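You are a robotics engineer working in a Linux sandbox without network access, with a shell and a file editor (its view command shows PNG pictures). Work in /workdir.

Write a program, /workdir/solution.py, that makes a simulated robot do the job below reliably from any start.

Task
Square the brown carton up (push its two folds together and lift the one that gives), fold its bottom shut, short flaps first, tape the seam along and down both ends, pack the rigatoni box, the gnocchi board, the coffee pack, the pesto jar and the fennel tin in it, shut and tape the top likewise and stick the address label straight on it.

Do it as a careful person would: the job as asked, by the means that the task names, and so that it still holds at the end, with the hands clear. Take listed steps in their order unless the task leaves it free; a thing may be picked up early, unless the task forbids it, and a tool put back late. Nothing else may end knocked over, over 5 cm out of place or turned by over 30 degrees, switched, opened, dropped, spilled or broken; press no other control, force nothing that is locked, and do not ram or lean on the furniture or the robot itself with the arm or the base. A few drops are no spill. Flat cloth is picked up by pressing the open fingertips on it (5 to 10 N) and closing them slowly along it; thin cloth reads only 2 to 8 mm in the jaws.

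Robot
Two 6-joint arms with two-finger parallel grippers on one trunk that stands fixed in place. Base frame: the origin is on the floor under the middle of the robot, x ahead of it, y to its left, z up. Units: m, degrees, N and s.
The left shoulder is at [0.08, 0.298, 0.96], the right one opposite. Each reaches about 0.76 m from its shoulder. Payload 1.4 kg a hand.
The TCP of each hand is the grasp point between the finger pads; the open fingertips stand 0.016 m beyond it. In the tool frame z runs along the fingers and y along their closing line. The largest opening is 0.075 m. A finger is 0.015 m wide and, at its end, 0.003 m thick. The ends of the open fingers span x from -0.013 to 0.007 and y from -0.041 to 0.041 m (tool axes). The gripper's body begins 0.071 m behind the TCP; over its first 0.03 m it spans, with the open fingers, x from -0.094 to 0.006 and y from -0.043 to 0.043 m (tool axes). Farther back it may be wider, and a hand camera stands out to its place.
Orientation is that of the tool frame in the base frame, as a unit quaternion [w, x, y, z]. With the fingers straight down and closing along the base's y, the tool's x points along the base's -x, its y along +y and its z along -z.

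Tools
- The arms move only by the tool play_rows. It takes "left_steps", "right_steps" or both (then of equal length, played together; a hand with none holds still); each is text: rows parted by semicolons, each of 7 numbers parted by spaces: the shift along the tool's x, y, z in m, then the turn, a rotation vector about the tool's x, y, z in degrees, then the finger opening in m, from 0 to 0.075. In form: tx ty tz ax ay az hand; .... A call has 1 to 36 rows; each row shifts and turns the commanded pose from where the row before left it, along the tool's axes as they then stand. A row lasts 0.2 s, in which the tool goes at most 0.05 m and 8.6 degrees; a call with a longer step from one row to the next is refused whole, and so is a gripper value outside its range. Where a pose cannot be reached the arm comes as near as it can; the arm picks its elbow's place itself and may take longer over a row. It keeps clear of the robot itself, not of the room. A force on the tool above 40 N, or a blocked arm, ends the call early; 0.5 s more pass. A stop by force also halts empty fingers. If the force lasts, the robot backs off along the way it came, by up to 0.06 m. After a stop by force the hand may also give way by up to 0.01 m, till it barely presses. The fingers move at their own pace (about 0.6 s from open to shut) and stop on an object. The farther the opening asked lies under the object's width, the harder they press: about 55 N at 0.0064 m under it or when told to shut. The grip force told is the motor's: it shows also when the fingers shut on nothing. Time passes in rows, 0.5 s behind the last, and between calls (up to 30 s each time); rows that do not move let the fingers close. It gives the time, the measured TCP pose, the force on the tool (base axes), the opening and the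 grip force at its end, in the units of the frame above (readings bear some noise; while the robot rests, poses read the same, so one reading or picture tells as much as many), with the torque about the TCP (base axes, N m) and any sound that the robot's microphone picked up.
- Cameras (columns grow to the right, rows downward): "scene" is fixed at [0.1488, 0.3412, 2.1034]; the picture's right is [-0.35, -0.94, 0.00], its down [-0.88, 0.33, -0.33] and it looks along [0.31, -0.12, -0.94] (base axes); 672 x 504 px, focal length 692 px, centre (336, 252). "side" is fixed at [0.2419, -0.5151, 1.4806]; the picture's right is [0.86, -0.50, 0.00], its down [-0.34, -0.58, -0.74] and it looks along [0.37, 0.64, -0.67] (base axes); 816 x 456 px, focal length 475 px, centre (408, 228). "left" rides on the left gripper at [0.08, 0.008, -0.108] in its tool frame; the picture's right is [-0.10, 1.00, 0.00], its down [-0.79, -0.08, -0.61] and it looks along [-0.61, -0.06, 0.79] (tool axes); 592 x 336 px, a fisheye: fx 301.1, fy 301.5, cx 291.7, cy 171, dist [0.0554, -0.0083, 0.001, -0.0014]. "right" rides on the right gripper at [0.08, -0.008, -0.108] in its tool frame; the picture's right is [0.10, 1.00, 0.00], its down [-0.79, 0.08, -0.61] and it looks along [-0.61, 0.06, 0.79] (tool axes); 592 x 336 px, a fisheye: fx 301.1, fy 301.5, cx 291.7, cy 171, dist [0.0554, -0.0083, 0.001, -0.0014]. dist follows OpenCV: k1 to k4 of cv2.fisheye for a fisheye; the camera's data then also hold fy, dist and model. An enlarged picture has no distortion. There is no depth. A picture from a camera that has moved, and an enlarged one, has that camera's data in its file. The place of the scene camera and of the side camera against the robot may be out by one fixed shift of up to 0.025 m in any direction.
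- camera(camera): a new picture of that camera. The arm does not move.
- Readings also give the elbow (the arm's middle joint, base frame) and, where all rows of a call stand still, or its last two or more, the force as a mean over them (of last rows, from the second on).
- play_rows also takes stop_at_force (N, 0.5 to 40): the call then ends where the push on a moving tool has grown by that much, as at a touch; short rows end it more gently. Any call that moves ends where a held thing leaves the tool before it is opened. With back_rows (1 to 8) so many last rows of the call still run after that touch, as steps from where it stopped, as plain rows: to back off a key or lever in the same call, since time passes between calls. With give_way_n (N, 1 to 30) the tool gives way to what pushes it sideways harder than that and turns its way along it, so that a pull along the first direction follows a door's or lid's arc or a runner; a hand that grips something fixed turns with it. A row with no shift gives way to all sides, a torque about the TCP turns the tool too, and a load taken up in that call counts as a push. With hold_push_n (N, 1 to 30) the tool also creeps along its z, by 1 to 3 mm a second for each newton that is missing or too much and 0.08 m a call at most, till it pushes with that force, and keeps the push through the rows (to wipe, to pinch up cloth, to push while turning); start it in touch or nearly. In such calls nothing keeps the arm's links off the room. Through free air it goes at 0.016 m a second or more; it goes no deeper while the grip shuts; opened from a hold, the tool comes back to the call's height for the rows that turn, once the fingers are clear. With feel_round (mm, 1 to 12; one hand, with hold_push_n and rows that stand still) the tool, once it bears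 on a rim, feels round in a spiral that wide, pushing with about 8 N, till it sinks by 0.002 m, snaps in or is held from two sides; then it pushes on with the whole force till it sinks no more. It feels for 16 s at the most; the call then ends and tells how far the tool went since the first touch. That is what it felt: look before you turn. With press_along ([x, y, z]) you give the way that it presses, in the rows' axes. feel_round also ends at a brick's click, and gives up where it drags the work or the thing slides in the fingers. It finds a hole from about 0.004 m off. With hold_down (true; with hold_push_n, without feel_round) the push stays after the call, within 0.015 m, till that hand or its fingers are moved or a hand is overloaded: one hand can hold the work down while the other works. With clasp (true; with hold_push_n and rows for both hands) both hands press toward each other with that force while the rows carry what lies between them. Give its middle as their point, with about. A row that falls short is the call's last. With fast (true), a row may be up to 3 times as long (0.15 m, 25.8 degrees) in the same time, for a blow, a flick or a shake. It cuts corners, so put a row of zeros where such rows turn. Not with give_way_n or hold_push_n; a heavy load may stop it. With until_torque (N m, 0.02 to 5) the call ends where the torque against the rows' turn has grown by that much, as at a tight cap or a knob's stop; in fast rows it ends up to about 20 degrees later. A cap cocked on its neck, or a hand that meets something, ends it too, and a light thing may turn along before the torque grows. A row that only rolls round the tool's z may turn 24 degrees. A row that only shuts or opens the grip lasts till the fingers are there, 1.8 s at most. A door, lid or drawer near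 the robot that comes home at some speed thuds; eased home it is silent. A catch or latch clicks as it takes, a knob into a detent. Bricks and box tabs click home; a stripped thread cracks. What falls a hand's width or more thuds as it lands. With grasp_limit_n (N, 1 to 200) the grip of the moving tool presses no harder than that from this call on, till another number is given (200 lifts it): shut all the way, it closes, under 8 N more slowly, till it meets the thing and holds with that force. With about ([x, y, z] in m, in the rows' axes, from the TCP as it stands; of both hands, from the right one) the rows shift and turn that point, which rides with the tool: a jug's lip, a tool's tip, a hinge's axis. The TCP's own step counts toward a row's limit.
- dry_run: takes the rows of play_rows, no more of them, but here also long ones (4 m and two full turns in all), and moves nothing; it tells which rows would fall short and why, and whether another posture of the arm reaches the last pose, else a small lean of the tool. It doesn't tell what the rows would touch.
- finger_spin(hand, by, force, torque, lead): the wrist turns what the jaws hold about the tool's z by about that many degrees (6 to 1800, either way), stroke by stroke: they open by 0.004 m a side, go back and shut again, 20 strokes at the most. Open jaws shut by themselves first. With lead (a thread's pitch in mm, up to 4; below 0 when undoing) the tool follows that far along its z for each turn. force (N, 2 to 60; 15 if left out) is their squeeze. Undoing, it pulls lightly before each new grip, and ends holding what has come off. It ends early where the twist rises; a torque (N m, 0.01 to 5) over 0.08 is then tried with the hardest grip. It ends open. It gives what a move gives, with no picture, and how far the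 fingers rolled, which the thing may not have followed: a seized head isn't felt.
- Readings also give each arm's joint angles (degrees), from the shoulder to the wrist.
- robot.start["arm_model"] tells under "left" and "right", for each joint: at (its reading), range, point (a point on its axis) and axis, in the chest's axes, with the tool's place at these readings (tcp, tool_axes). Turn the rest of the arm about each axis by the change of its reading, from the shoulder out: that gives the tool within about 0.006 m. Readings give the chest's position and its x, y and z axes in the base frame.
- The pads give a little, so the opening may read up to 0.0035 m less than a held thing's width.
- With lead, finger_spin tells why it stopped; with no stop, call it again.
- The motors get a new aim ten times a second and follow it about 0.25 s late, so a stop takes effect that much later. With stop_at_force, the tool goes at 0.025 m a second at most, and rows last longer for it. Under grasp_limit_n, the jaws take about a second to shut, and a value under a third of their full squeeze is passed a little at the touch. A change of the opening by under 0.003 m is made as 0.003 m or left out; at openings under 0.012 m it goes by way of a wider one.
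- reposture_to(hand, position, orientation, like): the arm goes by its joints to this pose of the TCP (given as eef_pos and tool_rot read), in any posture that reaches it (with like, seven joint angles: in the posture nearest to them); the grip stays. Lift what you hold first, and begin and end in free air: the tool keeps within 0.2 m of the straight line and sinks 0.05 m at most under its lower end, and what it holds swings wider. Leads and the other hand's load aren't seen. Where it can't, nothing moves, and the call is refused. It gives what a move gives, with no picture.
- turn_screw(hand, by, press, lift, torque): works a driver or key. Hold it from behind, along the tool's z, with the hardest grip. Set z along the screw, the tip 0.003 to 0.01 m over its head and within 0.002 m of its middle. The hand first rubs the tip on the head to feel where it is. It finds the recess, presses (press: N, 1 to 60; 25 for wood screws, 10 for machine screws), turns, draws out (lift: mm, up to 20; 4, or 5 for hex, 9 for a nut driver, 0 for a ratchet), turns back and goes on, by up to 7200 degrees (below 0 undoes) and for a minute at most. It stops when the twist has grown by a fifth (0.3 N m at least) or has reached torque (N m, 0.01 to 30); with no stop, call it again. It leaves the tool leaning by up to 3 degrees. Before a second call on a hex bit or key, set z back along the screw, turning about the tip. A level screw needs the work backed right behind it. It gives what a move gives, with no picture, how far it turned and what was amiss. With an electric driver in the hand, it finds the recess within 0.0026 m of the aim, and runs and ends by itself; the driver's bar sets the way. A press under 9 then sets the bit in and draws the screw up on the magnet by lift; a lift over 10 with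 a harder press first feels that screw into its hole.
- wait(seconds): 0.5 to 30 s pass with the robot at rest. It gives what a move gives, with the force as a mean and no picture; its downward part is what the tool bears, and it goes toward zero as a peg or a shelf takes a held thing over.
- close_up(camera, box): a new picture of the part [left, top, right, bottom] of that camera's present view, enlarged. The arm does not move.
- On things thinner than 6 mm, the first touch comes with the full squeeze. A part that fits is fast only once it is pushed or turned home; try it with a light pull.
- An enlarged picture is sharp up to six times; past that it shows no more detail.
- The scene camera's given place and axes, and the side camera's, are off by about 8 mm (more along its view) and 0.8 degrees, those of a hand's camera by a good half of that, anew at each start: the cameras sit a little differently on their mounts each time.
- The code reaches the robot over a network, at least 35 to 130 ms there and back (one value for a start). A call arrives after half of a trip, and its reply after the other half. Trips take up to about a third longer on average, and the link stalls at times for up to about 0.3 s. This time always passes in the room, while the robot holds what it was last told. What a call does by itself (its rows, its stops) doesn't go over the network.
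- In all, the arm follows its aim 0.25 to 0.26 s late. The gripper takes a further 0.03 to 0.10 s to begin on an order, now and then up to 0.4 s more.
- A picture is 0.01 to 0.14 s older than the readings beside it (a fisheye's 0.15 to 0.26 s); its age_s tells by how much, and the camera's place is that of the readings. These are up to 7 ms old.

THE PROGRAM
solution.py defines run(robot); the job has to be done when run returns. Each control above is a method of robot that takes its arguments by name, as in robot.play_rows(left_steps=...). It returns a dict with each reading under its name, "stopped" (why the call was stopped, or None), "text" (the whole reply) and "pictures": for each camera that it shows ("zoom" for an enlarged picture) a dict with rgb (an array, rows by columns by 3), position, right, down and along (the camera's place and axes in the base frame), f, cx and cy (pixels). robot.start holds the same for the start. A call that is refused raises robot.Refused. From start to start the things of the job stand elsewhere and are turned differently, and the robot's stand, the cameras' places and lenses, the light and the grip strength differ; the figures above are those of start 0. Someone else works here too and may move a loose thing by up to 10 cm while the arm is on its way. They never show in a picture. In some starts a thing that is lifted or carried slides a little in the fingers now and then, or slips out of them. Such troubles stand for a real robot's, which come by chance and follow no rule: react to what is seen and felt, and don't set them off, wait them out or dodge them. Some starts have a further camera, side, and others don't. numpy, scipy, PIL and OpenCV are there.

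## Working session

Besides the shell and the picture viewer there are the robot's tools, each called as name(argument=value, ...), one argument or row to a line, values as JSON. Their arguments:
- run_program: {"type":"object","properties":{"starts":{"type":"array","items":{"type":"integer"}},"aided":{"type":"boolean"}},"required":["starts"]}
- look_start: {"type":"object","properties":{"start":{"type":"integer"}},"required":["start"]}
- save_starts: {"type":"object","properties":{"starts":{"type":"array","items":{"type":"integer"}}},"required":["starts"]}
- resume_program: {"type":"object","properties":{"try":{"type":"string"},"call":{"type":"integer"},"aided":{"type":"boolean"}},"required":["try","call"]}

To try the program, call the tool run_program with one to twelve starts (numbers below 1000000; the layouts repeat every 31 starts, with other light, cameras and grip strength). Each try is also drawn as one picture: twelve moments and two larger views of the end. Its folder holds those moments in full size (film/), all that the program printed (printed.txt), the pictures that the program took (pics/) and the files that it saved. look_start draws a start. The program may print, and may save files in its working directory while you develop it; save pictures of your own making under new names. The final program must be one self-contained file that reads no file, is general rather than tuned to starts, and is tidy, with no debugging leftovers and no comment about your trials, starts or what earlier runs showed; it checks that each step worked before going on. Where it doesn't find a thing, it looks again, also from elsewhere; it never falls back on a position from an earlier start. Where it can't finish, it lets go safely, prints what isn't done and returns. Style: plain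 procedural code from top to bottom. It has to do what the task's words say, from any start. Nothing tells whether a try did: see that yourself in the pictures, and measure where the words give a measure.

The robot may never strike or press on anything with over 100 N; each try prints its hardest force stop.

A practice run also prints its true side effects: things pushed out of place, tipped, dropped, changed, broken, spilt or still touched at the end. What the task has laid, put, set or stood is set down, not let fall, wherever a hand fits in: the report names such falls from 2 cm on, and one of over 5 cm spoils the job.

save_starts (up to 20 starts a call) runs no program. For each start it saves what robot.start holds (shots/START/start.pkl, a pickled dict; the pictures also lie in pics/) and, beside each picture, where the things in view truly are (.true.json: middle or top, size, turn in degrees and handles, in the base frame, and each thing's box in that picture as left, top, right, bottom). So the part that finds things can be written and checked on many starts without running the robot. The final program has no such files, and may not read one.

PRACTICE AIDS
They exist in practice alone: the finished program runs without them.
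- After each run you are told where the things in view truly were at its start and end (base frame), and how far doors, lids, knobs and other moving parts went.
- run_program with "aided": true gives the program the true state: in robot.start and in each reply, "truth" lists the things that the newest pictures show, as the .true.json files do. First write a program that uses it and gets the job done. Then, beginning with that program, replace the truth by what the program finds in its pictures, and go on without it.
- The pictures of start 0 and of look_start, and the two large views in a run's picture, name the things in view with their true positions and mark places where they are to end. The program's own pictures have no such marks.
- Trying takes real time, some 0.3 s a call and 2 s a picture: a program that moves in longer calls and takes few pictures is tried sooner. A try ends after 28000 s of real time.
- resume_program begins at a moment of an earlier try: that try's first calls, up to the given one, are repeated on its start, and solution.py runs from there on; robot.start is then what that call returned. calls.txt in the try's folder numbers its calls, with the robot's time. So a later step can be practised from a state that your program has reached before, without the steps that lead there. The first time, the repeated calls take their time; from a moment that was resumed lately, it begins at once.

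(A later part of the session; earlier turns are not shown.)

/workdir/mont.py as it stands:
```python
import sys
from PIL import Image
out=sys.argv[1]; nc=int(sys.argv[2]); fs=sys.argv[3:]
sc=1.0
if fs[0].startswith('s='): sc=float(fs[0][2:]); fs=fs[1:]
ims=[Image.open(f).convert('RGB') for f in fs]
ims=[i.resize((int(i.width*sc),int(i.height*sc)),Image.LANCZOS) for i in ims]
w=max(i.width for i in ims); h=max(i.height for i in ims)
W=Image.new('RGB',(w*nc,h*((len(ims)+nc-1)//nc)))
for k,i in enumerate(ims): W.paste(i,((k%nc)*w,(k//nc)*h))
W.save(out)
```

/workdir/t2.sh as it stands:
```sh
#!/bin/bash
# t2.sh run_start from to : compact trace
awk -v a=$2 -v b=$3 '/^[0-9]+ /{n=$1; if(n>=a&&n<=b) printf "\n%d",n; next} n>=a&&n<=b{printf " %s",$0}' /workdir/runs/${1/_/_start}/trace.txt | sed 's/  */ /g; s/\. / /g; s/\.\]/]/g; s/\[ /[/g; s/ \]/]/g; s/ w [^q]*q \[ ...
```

```bash
cd /workdir && cat see.py
```

```text
HALF_LONG, HALF_WIDE, WALL, FLAP, CARD = 0.1215, 0.0865, 0.111, 0.086, 0.0032
OPEN, SPRUNG, SHUT = (0, 0, 0, 0), (52, 52, 88, 88), (90, 90, 90, 90)
Box = namedtuple("Box", "c F upper lower angle", defaults=(OPEN, OPEN, 90))
Find = namedtuple("Find", "p yaw score")
Fit = namedtuple("Fit", "support box shape")


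def on(box, across, along, up):
    """A point by the carton's own axes, from the middle of its upper rim."""
    return box.c + box.F @ vec(across, along, up)


def heading(F):
    return bearing(F @ Y) - 90


def project(pic, P):
    c = (np.asarray(P, float) - pic["position"]) @ np.array([pic["right"], pic["down"], pic["along"]]).T
    if pic.get("model") == "fisheye":
        r = np.hypot(c[..., 0], c[..., 1]) + 1e-9
        t = np.minimum(np.arctan2(r, c[..., 2]), 1.5)
        k = t * (1 + sum(d * t ** (2 * i + 2) for i, d in enumerate(pic["dist"]))) / r
    else:
        k = 1 / np.maximum(c[..., 2], 1e-6)
    return np.stack([pic["cx"] + pic["f"] * k * c[..., 0], pic["cy"] + pic.get("fy", pic["f"]) * k * c[..., 1]], -1)


def sample(image, uv):
    uv = np.clip(uv - 0.5, -9, 9999).astype(np.float32)
    return cv2.remap(image, uv[..., 0], uv[..., 1], cv2.INTER_LINEAR)


def shifted(pic, position, spin):
    return dict(pic, position=position, **{axis: spin @ pic[axis] for axis in ("right", "down", "along")})


def placed(pic, errors):
    """The picture with its camera where these errors put it. The last six are those of the camera's mount."""
    pic = pic.get("raw", pic)
    position, spin = pic["position"] + errors[-6:-3], turn(errors[-3:])
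    if pic["name"] in SIDE:
        p0, R0 = pic["read"]
        p1, R1 = true_pose(pic["name"], p0, R0, errors)
        position, spin = p1 + R1 @ R0.T @ (pic["position"] - p0) + R1 @ errors[-6:-3], R1 @ spin @ R0.T
    return dict(shifted(pic, position, spin), raw=pic)


def developed(pic, camera):
    """Takes the colour cast out of a picture, blacks out the camera's own hand and places the camera."""
    pic = dict(pic, name=camera, red=pic["rgb"][..., 0], read=read_pose(camera) if camera in SIDE else None)
    view, rgb = placed(pic, S.errors[camera]), pic["rgb"].astype(np.float32) + 1
    if camera in SIDE:
        p, R = pose(camera)
        half, hidden = width(camera) / 2, np.zeros(pic["rgb"].shape[:2], np.uint8)
        finger = [vec(0.008, half, 0.018), vec(0.008, half + 0.006, 0.018), vec(-0.014, half, 0.018),
                  vec(-0.003, half + 0.034, -0.062), vec(-0.08, half + 0.034, -0.062), vec(-0.08, half, -0.062),
                  vec(0.008, half, -0.062), vec(-0.014, half + 0.006, 0.018)]
        plate = [vec(x, y, z) for x in (-0.09, 0.008) for y in (-0.048, 0.048) for z in (-0.095, -0.06)]
        for part in (finger, finger * vec(1, -1, 1), plate):
            cv2.fillConvexPoly(hidden, cv2.convexHull(project(view, p + np.array(part) @ R.T).astype(np.int32)), 1)
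        rgb[cv2.dilate(hidden, np.ones((15, 15), np.uint8)) > 0] = 0
    if camera not in S.white:
        table = np.stack(np.meshgrid(np.arange(0.33, 0.66, 0.01), np.arange(-0.5, 0.44, 0.01), [TABLE]), -1)[:, :, 0]
        colours = sample(rgb, project(view, table)).reshape(-1, 3)
        colours = colours[colours.min(1) > 1]
        white = np.median(colours[colours[:, 2] >= np.percentile(colours[:, 2], 75)], 0)
        S.white[camera] = white / white[1]
    pic["rgb"] = view["rgb"] = rgb / S.white[camera].astype(np.float32)
    return view


def snap(camera, middle=None, radius=0.3):
    """A new picture; from the scene camera, an enlarged one of what lies within the radius of the middle."""
    if middle is None or camera in SIDE:
        return developed(call("camera", camera=camera)["pictures"][camera], camera)
    whole = S.overview
    size = vec(*whole["rgb"].shape[1::-1])
    half = np.minimum(size / 2, size / size[1] * radius * whole["f"] / np.linalg.norm(middle - whole["position"]))
    centre = np.clip(project(placed(whole, S.errors[camera]), middle), half, size - half)
    box = [int(v) for v in (*(centre - half), *(centre + half))]
    return developed(call("close_up", camera=camera, box=box)["pictures"]["zoom"], camera)


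def adjust(misfit, x, spread, scale, rounds=3, prior=0.0):
    """Robust least squares for x, which is expected within the spread of the prior."""
    for _ in range(rounds):
        r = misfit(x)
        J = np.column_stack([(misfit(x + 0.001 * d) - r) / 0.001 for d in np.diag(spread)])
        w = 1 / (scale ** 2 + r ** 2)
        x = x - spread * np.linalg.solve(J.T @ (w[:, None] * J) + np.eye(len(x)), J.T @ (w * r) + (x - prior) / spread)
    return x


def shape_of(box):
    """The angle between the walls, then how far the upper and the lower flaps are folded in: near, far, right, left."""
    return vec(box.angle, *box.upper, *box.lower)


def is_lying(box):
    return box.F[2, 0] > 0.5


def slabs(box, bent=0.0):
    """Walls and flaps as a corner and three edges each."""
    shape = shape_of(box) + bent
    across = 0.17 * vec(sin(shape[0]), -cos(shape[0]), 0)
    near = -across / 2 - 0.12 * Y
    parts = []
    for k, (start, run) in enumerate(((near + 0.24 * Y, -0.24 * Y), (near + across, 0.24 * Y),
                                      (near, across), (near + 0.24 * Y + across, -across))):
        along, low = unit(run), 0.004 * (k > 1)
        out = np.cross(along, Z)
        parts.append([start - 0.0025 * along - low * Z, run + 0.005 * along, (2 * low - WALL) * Z, CARD * out])
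        for angle, hinge, up in ((shape[1 + k], -low * Z, Z), (shape[5 + k], (low - WALL) * Z, -Z)):
            face = sin(angle) * up + cos(angle) * out
            parts.append([start + hinge + 0.001 * along + CARD / 2 * (out - face), run - 0.002 * along,
                          FLAP * (cos(angle) * up - sin(angle) * out), CARD * face])
    parts = np.array(parts) @ box.F.T
    parts[:, 0] += box.c
    if is_lying(box):
        parts[:, 0, 2] += TABLE + CARD + 0.085 * sin(shape[0]) - box.c[2]
    return parts


RIM = np.array([(1, *where, side) for t in np.linspace(0.08, 0.92, 8) for end in (0, 1) for side in (0, 1)
                for where in ((t, end), (end, t))])


def outline(pic, parts):
    """Points on the slabs' outline in a picture: their slab, their place on it and a step outward."""
    slab, spot = np.repeat(np.arange(len(parts)), len(RIM)), np.tile(RIM, (len(parts), 1))
    P = np.einsum("nk,nkj->nj", spot, parts[slab])
    edge = np.where(spot[:, 1:2] % 1 > 0, parts[slab, 1], parts[slab, 2])
    out = np.cross(edge, P - pic["position"])
    out *= np.sign((out * (P - parts[slab, 0] - parts[slab, 1:].sum(1) / 2)).sum(1, keepdims=True))
    out /= np.linalg.norm(out, axis=1, keepdims=True) + 1e-12
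    inverse = np.linalg.inv(parts[:, 1:])
    eye = np.einsum("mj,mjk->mk", pic["position"] - parts[:, 0], inverse)
    free = np.ones(len(P), bool)
    for step in (0.0002, 0.008):
        ray = np.einsum("nj,mjk->nmk", P + step * out - pic["position"], inverse) + 1e-12
        a, b = -eye / ray, (1 - eye) / ray
        free &= (np.minimum(a, b).max(2) > np.maximum(a, b).min(2)).all(1)
    uv = project(pic, P)
    along = project(pic, P + 0.01 * edge) - uv
    normal = along[:, ::-1] * vec(1, -1) / (np.linalg.norm(along, axis=1, keepdims=True) + 1e-12)
    normal *= np.sign((normal * (project(pic, P + 0.001 * out) - uv)).sum(1, keepdims=True))
    free &= sample(pic["rgb"], uv[None])[0].min(1) > 1
    return slab[free], spot[free], uv[free], normal[free]


def brownness(rgb):
    return (rgb[..., 0] - rgb[..., 2]) / (rgb.sum(-1) + 20)


def card_edges(pic, parts, reach):
    """Looks across the outline, so many pixels each way, for where brown card ends on a pale ground.

    Gives the points that it found, and how many it should have found."""
    slab, spot, uv, normal = outline(pic, parts)
    if len(uv) == 0:
        return slab, spot, uv, normal, 0
    steps = np.arange(-reach - 4, reach + 4.01, 0.5)
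    rgb = sample(pic["rgb"], uv[:, None] + steps[:, None] * normal[:, None])
    inner, outer = rgb[:, :-16], rgb[:, 16:]
    fits = (brownness(inner) > 0.11) & (brownness(outer) < 0.06) & (outer[..., 2] > 1.05 * inner[..., 2])
    tint = rgb[..., 0] - 1.6 * rgb[..., 2]
    fall = (tint[:, :-4] - tint[:, 4:])[:, 5:-5]
    strength = fall[:, 1:-1] * fits
    rows, best = np.arange(len(uv)), (strength / (1 + (steps[8:-8] / reach) ** 2)).argmax(1)
    a, b, c = (fall[rows, best + k] for k in range(3))
    off = steps[8 + best] + 0.5 * np.clip(0.5 * (a - c) / np.minimum(a - 2 * b + c, -1e-6), -1, 1)
    good = strength[rows, best] > 12
    ray = np.einsum("nk,nkj->nj", spot, parts[slab]) - pic["position"]
    before_table = pic["position"][0] + ray[:, 0] * (TABLE - pic["position"][2]) / np.minimum(ray[:, 2], -1e-6) > S.edge
    return slab[good], spot[good], (uv + off[:, None] * normal)[good], normal[good], (good | before_table).sum()


def edge_misfit(pic, parts, edges):
    slab, spot, uv, normal, _ = edges
    return ((project(pic, np.einsum("nk,nkj->nj", spot, parts[slab])) - uv) * normal).sum(1)


def moved(box, by):
    """The carton shifted on the table and turned."""
    return box._replace(c=box.c + vec(by[0], by[1], 0), F=rz(by[2]) @ box.F)


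FINGER_END = vec(0.0047, 0.0398, 0.0148)
ARM_SPREAD = np.r_[[2.0] * 6, [0.012] * 3, [0.005] * 3, [0.5] * 3]
SCENE_SPREAD = np.r_[[0.018] * 3, [0.8] * 3]


def finger_ends(pic, errors):
    """Where the picture should show the ends of the wide open fingers."""
    p, R = true_pose(pic["name"], *pic["read"], errors)
    return project(placed(pic, errors), p + FINGER_END * [[1, -1, 1], [1, 1, 1]] @ R.T)


def seen_finger_ends(pics):
    """The ends of the two dark shapes that stay in all pictures of one hand."""
    still = np.percentile([pic["red"] for pic in pics], 70, axis=0).astype(np.float32)
    ends = []
    for u, v in finger_ends(pics[0], np.zeros(15)).astype(int):
        part = cv2.resize(still[v - 30:v + 40, u - 40:u + 40], None, fx=4, fy=4)
        dark = part < (np.percentile(part, 2) + np.median(part)) / 2
        _, pieces, stats, _ = cv2.connectedComponentsWithStats(dark.astype(np.uint8))
        rows, columns = np.nonzero(pieces == 1 + stats[1:, cv2.CC_STAT_AREA].argmax())
        end = rows < rows.min() + 8
        ends.append((u - 40 + (columns[end].mean() + 0.5) / 4, v - 30 + (rows[end].mean() + 0.5) / 4))
    return np.array(ends)


def calibrate(pics, box):
    """Finds the errors of both arms and of the cameras from pictures of the flat carton; gives the carton."""
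    parts, edges = slabs(box), []
    for pic in pics:
        def loose(x):
            return shifted(pic, pic["position"] + x[:3], turn(x[3:]))
        x = np.zeros(6)
        for reach in (40, 30, 20, 10, 5, 3):
            found = card_edges(loose(x), parts, reach)
            x = adjust(lambda x: edge_misfit(loose(x), parts, found), x, np.r_[[0.015] * 3, [4.0] * 3], reach / 5)
        edges.append(found)

    def unpacked(x):
        errors = {"left": x[:15], "right": x[15:30], "scene": x[30:36]}
        return errors, [placed(pic, errors[pic["name"]]) for pic in pics], slabs(moved(box, x[36:]))

    def misfit(x):
        errors, views, parts = unpacked(x)
        fingers = [np.tile((finger_ends(own[h][0], errors[h]) - ends[h]).ravel(), 40) for h in SIDE]
        return np.concatenate([edge_misfit(view, parts, found) for view, found in zip(views, edges)] + fingers)

    own = {h: [pic for pic in pics if pic["name"] == h] for h in SIDE}
    ends = {h: seen_finger_ends(own[h]) for h in SIDE}
    x, spread = np.zeros(39), np.r_[ARM_SPREAD / 4, ARM_SPREAD / 4, SCENE_SPREAD, 0.05, 0.05, 5.0]
    for scale in (20, 8, 3, 1.5):
        x = adjust(misfit, x, spread, scale, 2)
    for reach in (8, 4):
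        _, views, parts = unpacked(x)
        edges = [card_edges(view, parts, reach) for view in views]
        x = adjust(misfit, x, spread, 1.0, 2)
    S.errors, views, parts = unpacked(x)
    support = {name: sum((np.abs(edge_misfit(view, parts, found)) < 1.5).sum() for view, found in zip(views, edges)
                         if view["name"] == name) / (1 + sum(found[4] for view, found in zip(views, edges) if view["name"] == name))
               for name in S.errors}
    return moved(box, x[36:]), support


def top_view(pic, middle, half, pixel):
    """The picture as seen from above on the level of the middle; rows run along x, columns along y."""
    xs, ys = (np.arange(-h, h + pixel / 2, pixel) for h in np.broadcast_to(half, 2))
    P = middle + np.stack(np.meshgrid(xs, ys, [0.0], indexing="ij"), -1)[:, :, 0]
    blur = 0.4 * pixel * pic["f"] / np.linalg.norm(middle - pic["position"])
    rgb, uv = pic["rgb"], project(pic, P)
    seen = cv2.erode((sample(rgb, uv).min(2) > 0.5).astype(np.uint8), np.ones((7, 7), np.uint8)) > 0
    return sample(cv2.GaussianBlur(rgb, (0, 0), max(blur, 0.3)), uv), seen, P


def edge_field(image):
    """The edges' directions, as the two parts of their doubled angle, and their strength."""
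    gx, gy = (cv2.Sobel(image, cv2.CV_32F, *axis, scale=0.125).reshape(*image.shape[:2], -1) for axis in ((1, 0), (0, 1)))
    return (gx * gx - gy * gy).mean(2), (2 * gx * gy).mean(2), (gx * gx + gy * gy).mean(2)


def footprint(size, yaw):
    """The corners of a rectangle with two sides, or points round a disc with a diameter alone."""
    if len(size) == 1:
        return np.array([rz(a) @ X * size[0] / 2 for a in range(0, 360, 15)])
    return np.array([rz(yaw) @ vec(a * size[0], b * size[1], 0) / 2 for a, b in ((1, 1), (-1, 1), (-1, -1), (1, -1))])


def stencil(points, pixel):
    """The hull of the points, and the band round it."""
    n = int(np.abs(points[:, :2]).max() / pixel) + 7
    fine = np.zeros((8 * n + 4, 8 * n + 4), np.uint8)
    cv2.fillConvexPoly(fine, cv2.convexHull(np.round(points[:, 1::-1] / pixel * 4 + 4 * n + 1.5).astype(np.int32)), 255)
    inside = cv2.resize(fine, None, fx=0.25, fy=0.25, interpolation=cv2.INTER_AREA).astype(np.float32) / 255
    return inside, cv2.dilate(inside, cv2.getStructuringElement(cv2.MORPH_ELLIPSE, (9, 9))) - inside


def match(pic, middle, half, pixel, size, colour, yaws, depth=0.0, allowed=None):
    """The best place for a level top of some colour, with sides of that depth. The score is 2 at the most."""
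    rgb, seen, P = top_view(pic, middle, np.add(half, np.linalg.norm(size) / 2 + depth + 4 * pixel), pixel)
    a, b, strength = edge_field(cv2.GaussianBlur(np.log(rgb + 15), (0, 0), 0.7))
    a, b = (part * seen / (strength + 0.015 ** 2) for part in (a, b))
    tinted = colour(rgb) * seen
    within = (np.abs(P - middle)[..., :2] <= np.add(half, 1e-6)).all(2) & (True if allowed is None else allowed(P))
    eye, best = pic["position"] - middle, Find(middle, 0.0, -9.0)
    for yaw in yaws if len(size) > 1 else [0]:
        top = footprint(size, yaw)
        inside, band = stencil(np.vstack([top, top + (eye - top) * depth / (eye[2] + depth)]), pixel)
        ka, kb, weight = edge_field(inside)
        score = sum(cv2.filter2D(image.astype(np.float32), -1, kernel, borderType=cv2.BORDER_CONSTANT) for image, kernel in
                    ((a, ka / weight.sum()), (b, kb / weight.sum()), (tinted, inside / inside.sum() - 0.5 * band / band.sum())))
        score = np.where(within, score, -9)
        at = np.unravel_index(score.argmax(), score.shape)
        if score[at] > best.score:
            best = Find(P[at], float(yaw), float(score[at]))
    return best


def tinted(green, blue):
    """A test for colours whose green and blue, as parts of their red, lie in these ranges."""
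    def test(rgb):
        parts = (rgb[..., 1:] + 3) / (rgb[..., :1] + 3)
        low, high = np.transpose([green, blue])
        return np.clip(np.minimum(parts - low, high - parts) / 0.04 + 0.5, 0, 1).prod(-1)
    return test


def pale(rgb):
    brightness = cv2.dilate(rgb.min(2), np.ones((3, 3), np.uint8))
    return np.clip(brightness / (np.percentile(brightness, 92) + 1) * 4 - 2.4, 0, 1) * tinted((0.92, 1.1), (0.92, 1.15))(rgb)


def unlike_table(rgb):
    colours = np.log(rgb + 15)
    return np.clip(np.abs(colours - np.median(colours[rgb.min(2) >= np.median(rgb.min(2))], 0)).max(2) / 0.1 - 1.7, 0, 1)


BROWN, RED = tinted((0.68, 0.87), (0.3, 0.66)), tinted((0.1, 0.68), (0.1, 0.64))
LABEL, LABEL_LEVEL = (0.114, 0.076), TABLE + 0.075
Good = namedtuple("Good", "size height depth colour")
GOODS = {"rigatoni box": Good((0.125, 0.052), 0.042, 0.042, tinted((0.8, 0.98), (0.66, 0.89))),
         "gnocchi board": Good((0.12, 0.052), 0.016, 0.016, tinted((0.68, 0.83), (0.36, 0.64))),
         "coffee pack": Good((0.085, 0.05), 0.04, 0.04, RED),
         "pesto jar": Good((0.05,), 0.053, 0.0, tinted((0.82, 0.97), (0.3, 0.66))),
         "fennel tin": Good((0.054,), 0.04, 0.0, tinted((0.97, 1.12), (1.025, 1.25)))}
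TOPPLED = {"pesto jar": Good((0.053, 0.05), 0.027, 0.0, unlike_table), "fennel tin": Good((0.054, 0.04), 0.028, 0.0, unlike_table)}


def find_good(pic, shape, near, half, level=TABLE, allowed=None):
    """Looks for one of the goods as it lies on that level, first roughly and then closely."""
    size, height, depth, colour = shape
    middle = vec(near[0], near[1], level + height)
    rough = match(pic, middle, half, 0.003, size, colour, range(0, 180, 9), depth, allowed)
    return match(pic, rough.p, 0.016, 0.0012, size, colour, rough.yaw + np.arange(-10, 11, 2), depth)


def lying(middle, yaw, angle=90, lower=OPEN):
    """The carton on its side with its upper end toward the robot, for some angle between its walls."""
    F = rz(yaw) @ ry(-90)
    return Box(vec(middle[0], middle[1], TABLE + CARD + 0.085 * sin(angle)) + WALL / 2 * F @ Z, F, OPEN, lower, angle)


def standing(middle, yaw, upper=OPEN, lower=OPEN):
    return Box(vec(middle[0], middle[1], TABLE + WALL + (FLAP if lower == OPEN else CARD)), rz(yaw), upper, lower)


def middle_of(box):
    return on(box, 0, 0, -WALL / 2)


def find_flat_carton(pic):
    found = match(pic, vec(0.4, -0.1, TABLE + 0.007), (0.25, 0.3), 0.006, (0.28, 0.412), BROWN, range(-60, 61, 3))
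    return lying(found.p, found.yaw, 2) if found.score > 1.1 else None


def fit_carton(pics, box):
    """Fits the carton to its outline in the pictures. Gives the share of the outline that agrees, the carton and its shape."""
    def misfit(x):
        parts = slabs(moved(box, x), x[3:])
        return np.concatenate([edge_misfit(pic, parts, found) / scale for pic, found, scale in zip(pics, edges, pixels)])

    pixels = [0.001 * pic["f"] / np.linalg.norm(middle_of(box) - pic["position"]) for pic in pics]
    loose = np.r_[8.0 * (box.lower != SHUT), [3.0 + 17 * (0 < a < 90) for a in box.upper], [2.0 * (box.lower == OPEN)] * 4]
    x, spread = np.zeros(12), np.r_[0.02, 0.02, 8.0, loose] / 5 + 1e-6
    for millimetres in (45, 35, 25, 16, 10, 7, 5):
        edges = [card_edges(pic, slabs(moved(box, x), x[3:]), max(3.0, millimetres * scale)) for pic, scale in zip(pics, pixels)]
        x = adjust(misfit, x, spread, max(1.5, millimetres / 5), 2)
    return Fit((np.abs(misfit(x)) < 3).sum() / (1 + sum(found[4] for found in edges)), moved(box, x), shape_of(box) + x[3:])


def near_table_edge(pic):
    """How far ahead the pale table top begins."""
    rgb, seen, P = top_view(pic, vec(0.35, -0.05, TABLE), (0.3, 0.5), 0.005)
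    plain = (tinted((0.92, 1.08), (0.88, 1.12))(rgb) > 0.5) & (rgb[..., 2] > 0.6 * np.percentile(rgb[seen][:, 2], 85))
    share = (plain & seen).sum(1) / (seen.sum(1) + 1)
    return P[np.cumsum(share - 0.2).argmin(), 0, 0]


def tape_marks(pic, box, places):
    """How much the colour in the carton's middle differs from that on both sides, at places given as along and up."""
    P = np.array([[on(box, across, *place) for across in np.arange(-0.049, 0.05, 0.002)] for place in places])
    colours = np.log(sample(cv2.GaussianBlur(pic["rgb"], (0, 0), 1), project(pic, P)) + 10)
    change = colours[:, 18:32].mean(1) - (colours[:, :8].mean(1) + colours[:, -8:].mean(1)) / 2
    return np.linalg.norm(change - 0.75 * change.mean(1, keepdims=True), axis=1)


def find_hub(pic, near, half):
    """The red disc in the middle of the tape gun's roll."""
    rough = match(pic, vec(near[0], near[1], TABLE + 0.052), half, 0.003, (0.074,), RED, None)
    return match(pic, rough.p, 0.006, 0.001, (0.074,), RED, None)


def find_handle(pic, hub):
    """The tape gun's red handle; its yaw points toward the roll."""
    rough = match(pic, hub, 0.15, 0.003, (0.132, 0.024), RED, range(0, 180, 6), 0.035,
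                  lambda P: np.abs(np.linalg.norm(P - hub, axis=-1) - 0.13) < 0.015)
    found = match(pic, rough.p, 0.012, 0.001, (0.132, 0.024), RED, rough.yaw + np.arange(-6, 7), 0.035)
    return found._replace(yaw=wrap(found.yaw + 180 * ((hub - found.p) @ rz(found.yaw) @ X < 0)))


def find_label(pic, near, half, level):
    """The white label; its yaw is that of its length, away from the right shoulder."""
    rough = match(pic, vec(near[0], near[1], level), half, 0.003, LABEL, pale, range(0, 180, 6))
    found = match(pic, rough.p, 0.008, 0.0008, LABEL, pale, rough.yaw + np.arange(-6, 7))
    outward = bearing(found.p - vec(0.06, -0.3, 0))
    return found._replace(yaw=outward + wrap(2 * (found.yaw - outward)) / 2)
```

```bash
cd /workdir && head -c 1500 runs/062_start50/log.txt; ./t2.sh 062_50 47 56 230; ./t2.sh 062_50 84 136 230 | head -40; ls runs/062_start50/film runs/062_start50/pics | head -40
```

```text
cal [-7.68  -6.439  0.   ] -0.4 [array([-0.4,  0.2,  0. ,  0.7, -3. ,  1.9]), array([-0.1,  0.2,  0. ,  1.4,  1.1, -4.2])]
gun 1.45 1.40
<s0 50 66s>
room 49 35 [-0.02  0.06  0.  ] 0
55:slid
L60 36,-13/2 s0.80 a2
L71 36,-11/2 s0.89 off [-1. 16.] a2
room 4 9 [0. 0. 0.] 0
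L82 36,-5/3 g1 s0.85 off [-5. 52.] a1
room 82 33 [ 0.    -0.06  -1.378] 0.1
87:slid
L92 35,-10/2 s0.90 a1
L103 35,-8/2 s0.89 a1
room 20 13 [ 0.   -0.04  0.  ] 0
108:slid
L113 35,-11/1 s0.88 a2
L124 35,-9/1 s0.90 off [-2. 17.] a2
room 20 10 [ 0.   -0.02  0.  ] 0
129:slid
L134 35,-10/1 s0.88 off [-0. 13.] a1
PRINT 134 Not done (the folds do not give): squaring the carton up, standing it bottom up, folding the bottom, taping the bottom, turning it over, packing, folding the top, taping the top, sticking the label on.
square_up need
END 140 238.6
47 r [.176 -.284 .99] e [-3 -1 -1] ff [0 0 0] F [1 -3 4]
51 l [.376 .027 .864] e [-1 2 0] ff [0 0 0] F [-4 5 -1] r [.388 -.411 .864] e [-2 1 1] ff [0 0 0] F [-4 3 1]
52 l [.376 .027 .749] e [-2 -1 1] ff [0 0 0] F [0 0 2] r [.388 -.411 .749] e [1 0 1] ff [0 0 0] F [0 0 3]
53 l [.376 .017 .744] e [-1 -4 0] ff [0 -4 -2] F [-2 5 2] r [.388 -.401 .744] e [-2 1 -1] ff [0 4 -2] F [2 -6 1]
54 l [.356 .077 .744] e [-4 -1 -1] ff [0 -4 -2] F [2 -2 -2] r [.368 -.341 .744] e [-2 3 -1] ff [0 4 -2] F [3 -3 -1]
56 l [.356 .082 .864] e [0 -1 -2] ff [0 0 0] F [-2 2 -2] r [.368 -.346 .864] e [0 1 -2] ff [0 0 0] F [0 0 -3]
84 l [.445 .173 .749] e [-1 0 0] ff [0 0 0] F [-1 0 3] r [.466 -.264 .749] e [0 2 0] ff [0 0 0] F [0 0 3]
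85 l [.445 .163 .744] e [-1 -5 0] ff [0 -4 -2] F [-6 3 3] r [.465 -.254 .744] e [-2 6 -1] ff [0 4 -2] F [4 -3 1]
86 l [.45 .1 .744] e [-1 5 0] ff [0 -4 -2] F [-2 6 4] r [.46 -.318 .744] e [-1 15 -1] ff [0 4 -2] F [2 -1 0]
88 l [.45 .105 .864] e [1 2 -2] ff [0 0 0] F [2 -1 -2] r [.461 -.323 .864] e [-1 0 -3] ff [0 0 0] F [-2 0 -2]
89 l [.285 .098 .916] e [2 -1 -1] ff [0 0 0] F [3 -1 0] r [.285 -.322 .916] e [1 1 0] ff [0 0 0] F [3 -1 0]
93 l [.348 .116 .841] e [-1 2 -1] ff [0 0 0] F [-5 2 0] r [.36 -.327 .845] e [-1 2 -1] ff [0 0 0] F [-5 1 0]
94 l [.348 .116 .745] e [1 2 0] ff [0 0 0] F [-2 0 2] r [.36 -.327 .749] e [0 1 0] ff [0 0 0] F [0 0 2]
95 l [.348 .114 .741] e [0 8 -4] ff [0 0 -8] F [0 1 2] r [.36 -.325 .745] e [1 -3 -2] ff [0 0 -8] F [-1 -3 12]
96 l [.348 .112 .741] e [6 -61 28] ff [1 -28 -10] F [-1 0 0] r [.36 -.319 .759] e [-6 67 35] ff [-1 28 -1] F [-1 0 -3]
97 l [.348 .112 .741] e [2 -17 6] ff [0 -6 -1] F [3 -1 -2] r [.357 -.191 .911] e [-6 12 2] ff [0 7 -4] F [1 0 -2]
98 l [.348 .12 .751] e [0 -2 -2] ff [0 0 0] F [3 -1 -2] r [.361 -.321 .803] e [-1 3 -2] ff [0 0 0] F [-3 2 0]
99 l [.348 .12 .881] e [-1 -2 -2] ff [0 0 0] F [0 0 -3] r [.361 -.321 .933] e [-1 2 -4] ff [0 0 0] F [2 0 -3]
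100 l [.284 .115 .942] e [-1 0 -1] ff [0 0 0] F [4 -1 2] r [.284 -.305 .942] e [-1 1 -2] ff [0 0 0] F [2 -2 2]
104 l [.348 .136 .864] e [-1 0 -1] ff [0 0 0] F [0 0 2] r [.359 -.302 .864] e [0 1 0] ff [0 0 0] F [0 -1 3]
105 l [.348 .136 .749] e [0 0 0] ff [0 0 0] F [-1 -1 3] r [.359 -.302 .749] e [1 2 -2] ff [0 0 0] F [-1 0 3]
106 l [.348 .126 .744] e [0 -6 1] ff [0 -4 -2] F [0 5 2] r [.359 -.292 .744] e [0 -2 -1] ff [0 4 -2] F [-2 -4 6]
107 l [.348 .086 .744] e [-2 5 0] ff [0 -4 -2] F [-2 7 2] r [.359 -.332 .744] e [-2 10 -1] ff [0 4 -2] F [-2 -1 3]
109 l [.348 .091 .864] e [2 0 -3] ff [0 0 0] F [0 1 -4] r [.359 -.337 .864] e [1 2 -2] ff [0 0 0] F [-1 1 -4]
110 l [.283 .087 .916] e [0 1 -1] ff [0 0 0] F [-2 1 -2] r [.283 -.333 .916] e [1 1 -3] ff [0 0 0] F [3 -1 1]
114 l [.348 .104 .841] e [-1 1 0] ff [0 0 0] F [-1 0 3] r [.359 -.338 .844] e [-1 2 0] ff [0 0 0] F [-4 2 0]
115 l [.348 .104 .745] e [0 1 -1] ff [0 0 0] F [0 -1 1] r [.359 -.338 .748] e [0 2 -1] ff [0 0 0] F [0 -1 0]
116 l [.348 .102 .741] e [0 7 -4] ff [0 0 -8] F [0 -1 1] r [.359 -.336 .744] e [1 -2 -1] ff [0 0 -8] F [0 -1 10]
117 l [.348 .1 .741] e [6 -61 27] ff [1 -28 -10] F [4 -2 -1] r [.359 -.33 .758] e [-5 68 34] ff [-1 28 -1] F [2 -2 -1]
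118 l [.348 .1 .741] e [2 -16 5] ff [0 -6 -1] F [2 -1 -2] r [.356 -.202 .91] e [-5 14 2] ff [0 7 -4] F [0 0 -2]
119 l [.347 .108 .751] e [1 -2 -1] ff [0 0 0] F [3 -2 -2] r [.359 -.332 .802] e [-2 2 -1] ff [0 0 0] F [-2 2 0]
120 l [.347 .108 .881] e [0 -2 -2] ff [0 0 0] F [1 0 -4] r [.359 -.332 .932] e [2 2 -2] ff [0 0 0] F [1 0 -2]
121 l [.283 .103 .942] e [1 1 -2] ff [0 0 0] F [3 -1 2] r [.283 -.317 .942] e [1 0 -2] ff [0 0 0] F [1 0 0]
125 l [.348 .128 .864] e [-1 0 0] ff [0 0 0] F [-2 1 2] r [.355 -.309 .864] e [-1 0 -1] ff [0 0 0] F [-1 -1 2]
126 l [.348 .128 .749] e [0 0 0] ff [0 0 0] F [-1 0 2] r [.355 -.309 .749] e [0 1 -1] ff [0 0 0] F [-1 0 4]
127 l [.348 .118 .744] e [0 -8 0] ff [0 -4 -2] F [-2 3 2] r [.355 -.299 .744] e [-1 -4 -2] ff [0 4 -2] F [-4 -8 9]
128 l [.348 .098 .744] e [-2 9 -1] ff [0 -4 -2] F [-4 9 6] r [.355 -.319 .744] e [-1 12 -2] ff [0 4 -2] F [-2 0 4]
130 l [.348 .103 .864] e [2 2 -3] ff [0 0 0] F [0 0 -4] r [.355 -.324 .864] e [1 3 -3] ff [0 0 0] F [1 0 -2]
131 l [.281 .1 .916] e [-1 1 -1] ff [0 0 0] F [3 -3 2] r [.281 -.32 .916] e [1 0 -3] ff [0 0 0] F [2 -1 1]
136 l [.281 .1 .916] e [-1 1 -1] ff [0 0 0] F [2 -2 1]
runs/062_start50/film:
00_0s.png
01_14s.png
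02_30s.png
03_49s.png
04_69s.png
05_77s.png
06_97s.png
07_120s.png
08_148s.png
09_178s.png
10_212s.png
11_239s.png

runs/062_start50/pics:
000_left.json
000_left.png
000_right.json
000_right.png
000_scene.json
000_scene.png
000_side.json
000_side.png
002_scene.json
002_scene.png
003_zoom.json
003_zoom.png
007_left.json
007_left.png
009_left.json
009_left.png
011_left.json
011_left.png
014_left.json
014_left.png
016_left.json
016_left.png
019_left.json
019_left.png
021_left.json
```

```bash
cd /workdir && for d in runs/061_* runs/062_*; do r=$(basename $d | sed 's/_start/_/'); echo "$r $(head -1 $d/log.txt | sed 's/array//g; s/  */ /g' | cut -c1-100)"; ./t2.sh $r 45 90 230 | grep -A1 'ff \[0 0 -8\]' | head -2 | sed 's/\[\.[0-9 .-]*\] e/e/g; s/ff \[[^]]*\]//g' | paste -sd' '; done
```

```text
061_1 cal [10.77 -0.114 0. ] 0.3 [([ 0.5, 0.9, -1.5, -1.6, 1.5, -2.3]), ([ 0.3, 0.4, -0.3, -1.4, 0.2, -3.7
53 l e [3 5 -3]  F [-4 2 5] r e [-5 6 8]  F [0 1 13] 54 l e [-11 -19 0]  F [-7 19 0] r e [13 24 12]  F [6 -18 -2]
061_10 cal [-8.261 -0.138 0. ] 0.3 [([ 0.1, -0.1, 0.6, 2.3, 0.9, 4.4]), ([ 0.9, -0.3, -0.2, 0.3, 1.8, -2.8]
61 l e [-1 1 6]  F [-6 1 16] r e [-2 -4 -3]  F [5 -1 7] 62 l e [-1 -15 3]  F [8 19 5] r e [-2 11 3]  F [4 -22 -1]
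061_11 cal [-3.27 1.389 0. ] 0.0 [([ 0.4, 0.6, 0.3, -0.4, 1.5, 2.8]), ([-0.1, 0.3, -0.1, 0.9, -0.6, 2.3])]
53 l e [0 6 -3]  F [1 1 6] r e [0 -2 -2]  F [-4 1 6] 54 l e [-2 -9 -1]  F [-2 21 -1] r e [0 15 5]  F [5 -21 0]
061_12 cal [2.021 0.797 0. ] 0.4 [([-0.3, 0.6, -0.3, -0.3, -1.4, -3.6]), ([ 0.2, 0.4, -0.3, -1.3, -0.6, 1.5
53 l e [-2 9 -5]  F [-3 2 5] r e [-1 0 -1]  F [6 -1 6] 54 l e [-5 -8 1]  F [-7 20 1] r e [5 18 1]  F [3 -18 -2]
061_13 cal [-3.333 3.566 0. ] -0.2 [([ 0.1, 0.3, -0.4, 0.4, 1.3, -1.7]), ([-0.6, -0.1, 1. , -0. , -2. , 2. 
53 l e [-1 7 -4]  F [-2 1 4] r e [2 -3 -1]  F [7 -2 10] 54 l e [-6 -10 1]  F [2 17 2] r e [7 17 5]  F [10 -19 0]
061_15 cal [-7.048 -6.055 0. ] -0.3 [([ 0.8, 0.3, -0.1, -0.6, 0.7, 0.7]), ([ 0.2, -0. , 0.1, 2.6, 1.7, -2.8
53 l e [0 6 -3]  F [-8 4 6] r e [1 -5 -2]  F [-3 1 8] 54 l e [-7 -12 1]  F [-7 22 2] r e [6 14 4]  F [-5 -18 1]
061_16 PRINT 4 Not done (the flat carton was not found): squaring the carton up, standing it bottom up, fol

061_17 cal [-9.599 2.91 0. ] 0.4 [([-1.2, 0.9, -0.2, 4.1, -2.4, 0.5]), ([-0.1, 0.5, 0. , 0.5, -1.7, 2.7])]
53 l e [0 7 -4]  F [-5 3 5] r e [0 1 1]  F [5 -1 8] 54 l e [-4 -6 -1]  F [-5 21 1] r e [5 17 4]  F [-4 -18 2]
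061_2 cal [-5.522 -5.411 0. ] 0.8 [([-0.3, 0.1, 0.1, 2.9, -1.5, 3. ]), ([ 0.7, 0.6, 0. , -0.3, 2. , -1.9])

061_4 cal [-13.094 -0.997 0. ] -0.5 [([ 0.7, 0.4, 0.4, 1.2, 2. , -0.6]), ([ 0.5, -0.4, 1.1, 1.5, 1.2, -4.3
53 l e [0 6 -3]  F [4 1 6] r e [0 -6 -1]  F [-1 0 10] 54 l e [-3 -13 2]  F [7 21 3] r e [-2 9 4]  F [-1 -22 -2]
061_6 cal [-8.84 -0.237 0. ] 0.6 [([-0. , 0.1, 0.5, 2.3, 0.7, 1.3]), ([-0.1, -0.7, 0.9, 0.6, -0.5, 1. ])]
53 l e [1 4 -2]  F [7 -2 9] r e [-1 -6 1]  F [4 -5 11] 54 l e [-6 -12 0]  F [0 24 6] r e [7 12 6]  F [-5 -21 0]
061_8 cal [-9.711 -5.372 0. ] -0.7 [([ 0.7, 0.7, -0.2, -0.3, 0.2, 0.5]), ([-0.5, 0.2, -0.4, 3.2, -0.3, -2.
53 l e [1 8 -4]  F [-2 1 4] r e [-2 2 3]  F [-5 4 13] 54 l e [-4 -7 1]  F [6 16 -1] r e [5 16 2]  F [2 -21 -1]
062_33 cal [-4.001 -2.493 0. ] 0.8 [([-0.4, 0.3, -0. , 3.1, -1.7, 2.4]), ([ 0.8, 0.6, -0.2, -0.4, 1.9, -1.5
65 l e [-2 7 -4]  F [-3 0 3] r e [1 -5 -4]  F [7 -2 8] 66 l e [-5 -9 0]  F [-5 20 -2] r e [1 16 2]  F [6 -20 -1]
062_49 cal [ 2.437 -2.037 0. ] -0.4 [([ 0.4, -0.1, 0.1, -1.6, 1. , 3.3]), ([-0.5, 0.3, -1.5, 1.4, -0.7, -0.
63 l e [0 6 -3]  F [0 1 2] r e [1 -6 -3]  F [2 -1 8] 64 l e [-4 -9 1]  F [-3 22 -2] r e [0 12 4]  F [3 -22 -1]
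062_50 cal [-7.68 -6.439 0. ] -0.4 [([-0.4, 0.2, 0. , 0.7, -3. , 1.9]), ([-0.1, 0.2, 0. , 1.4, 1.1, -4.2])]
63 l e [0 8 -5]  F [-3 2 2] r e [0 -3 -1]  F [-2 0 10] 64 l e [6 -60 28]  F [-1 1 0] r e [-7 69 34]  F [4 -3 -2]
062_51 cal [0.02 2.516 0. ] 0.1 [([-0.3, 0.2, -0.1, 0. , -1.3, -1. ]), ([ 0.1, 0.1, -0.1, -0.3, -1.2, 3.3])
65 l e [-1 7 -5]  F [0 0 4] r e [0 -5 -1]  F [3 -1 8] 66 l e [-9 -8 1]  F [4 18 -1] r e [5 16 2]  F [2 -22 0]
062_52 cal [-5.72 -7.14 0. ] -1.4 [([ 1.9, 0.4, -1.5, -2.8, 3.4, -1.5]), ([-1.2, -0.2, 1. , 4.5, 1.1, 0.9])
63 l e [-1 7 -4]  F [2 0 5] r e [1 -3 -4]  F [0 0 7] 64 l e [-11 -7 0]  F [-5 21 -1] r e [5 18 3]  F [3 -20 -1]
062_54 cal [-1.729 -2.343 0. ] -0.2 [([-0.4, 0.1, 0.2, -0.7, -2.2, -0.4]), ([-0.4, 0.2, 0.3, -0.4, -1.1, -2
63 l e [-3 8 -5]  F [-4 2 6] r e [2 -3 -1]  F [8 -2 9] 64 l e [-4 -5 2]  F [-5 17 -1] r e [1 22 3]  F [4 -16 0]
062_55 cal [ 0.406 -5.827 0. ] -0.9 [([ 0.1, 0.6, -0.9, -1.3, -2. , 2.2]), ([-0.6, -0.8, 0.1, 1.3, 0.6, -2.
65 l e [0 4 -5]  F [-1 0 3] r e [-1 -6 -2]  F [4 -3 8] 66 l e [-3 -10 -1]  F [2 21 -1] r e [0 10 6]  F [2 -23 -1]
062_56 cal [ 5.3 -2.878 0. ] -0.8 [([ 0.2, 0.1, -0.9, -1.6, 0.4, 2.8]), ([-0.1, 0.5, 0.3, -1.1, 1. , 3.4])]
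65 l e [-2 6 -4]  F [-2 1 4] r e [1 -6 -3]  F [-6 1 6] 66 l e [-7 -11 1]  F [3 19 2] r e [5 18 4]  F [-2 -18 0]
062_57 cal [8.63 8.013 0. ] 1.3 [([-0.4, -1.1, 1.3, 0.8, 1.2, -2.2]), ([ 1. , 0.5, -1.6, -3.3, -1.2, -1.6])
63 l e [0 8 -4]  F [1 0 3] r e [1 -6 -2]  F [1 0 9] 64 l e [6 -62 29]  F [1 0 -2] r e [-3 70 34]  F [2 -3 -2]
062_58 cal [-3.975 -3.581 0. ] -0.3 [([ 0.5, 0.4, 0.1, -0.5, 0. , 0.5]), ([ 0.2, -0.2, 0.3, 0.9, 1.4, 1. ])
55 l e [1 4 -3]  F [-3 0 7] r e [1 -4 -1]  F [8 -3 7] 56 l e [-3 -10 2]  F [5 19 0] r e [2 14 2]  F [7 -20 -1]
062_60 cal [-9.795 -0.362 0. ] 0.4 [([-0.1, 0.7, 0.2, 0.9, -0.2, 3.2]), ([-0.6, 0.2, 0.5, 1.3, -2. , 0.2])]
63 l e [0 7 -4]  F [2 -1 2] r e [0 -4 -1]  F [-1 0 10] 64 l e [-5 -9 1]  F [0 21 -1] r e [3 15 4]  F [4 -21 -1]
062_61 cal [-2.351 7.526 0. ] 0.4 [([-1.4, 0.9, -0.4, 3.6, -1.9, -0.4]), ([ 0.2, -0.3, -0.2, -1.5, -2.5, 0.
71 l e [0 3 -4]  F [10 -1 6] r e [-4 -6 -5]  F [-2 -1 2] 72 l e [-6 -23 -2]  F [-5 16 0] r e [3 20 12]  F [-7 -16 -1]
```

```bash
cd /workdir && python3 mont.py v/m.png 2 s=1 runs/062_start50/film/05_77s.png runs/062_start50/film/06_97s.png runs/062_start50/p054_slid.png runs/062_start50/film/07_120s.png; grep -n ' 9[0-9]\.' runs/062_start50/calls.txt | cut -c1-60 | head
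```

```text
61:61 90.8 s play_rows
62:62 92.6 s play_rows
63:63 93.6 s play_rows
64:64 97.4 s play_rows
```

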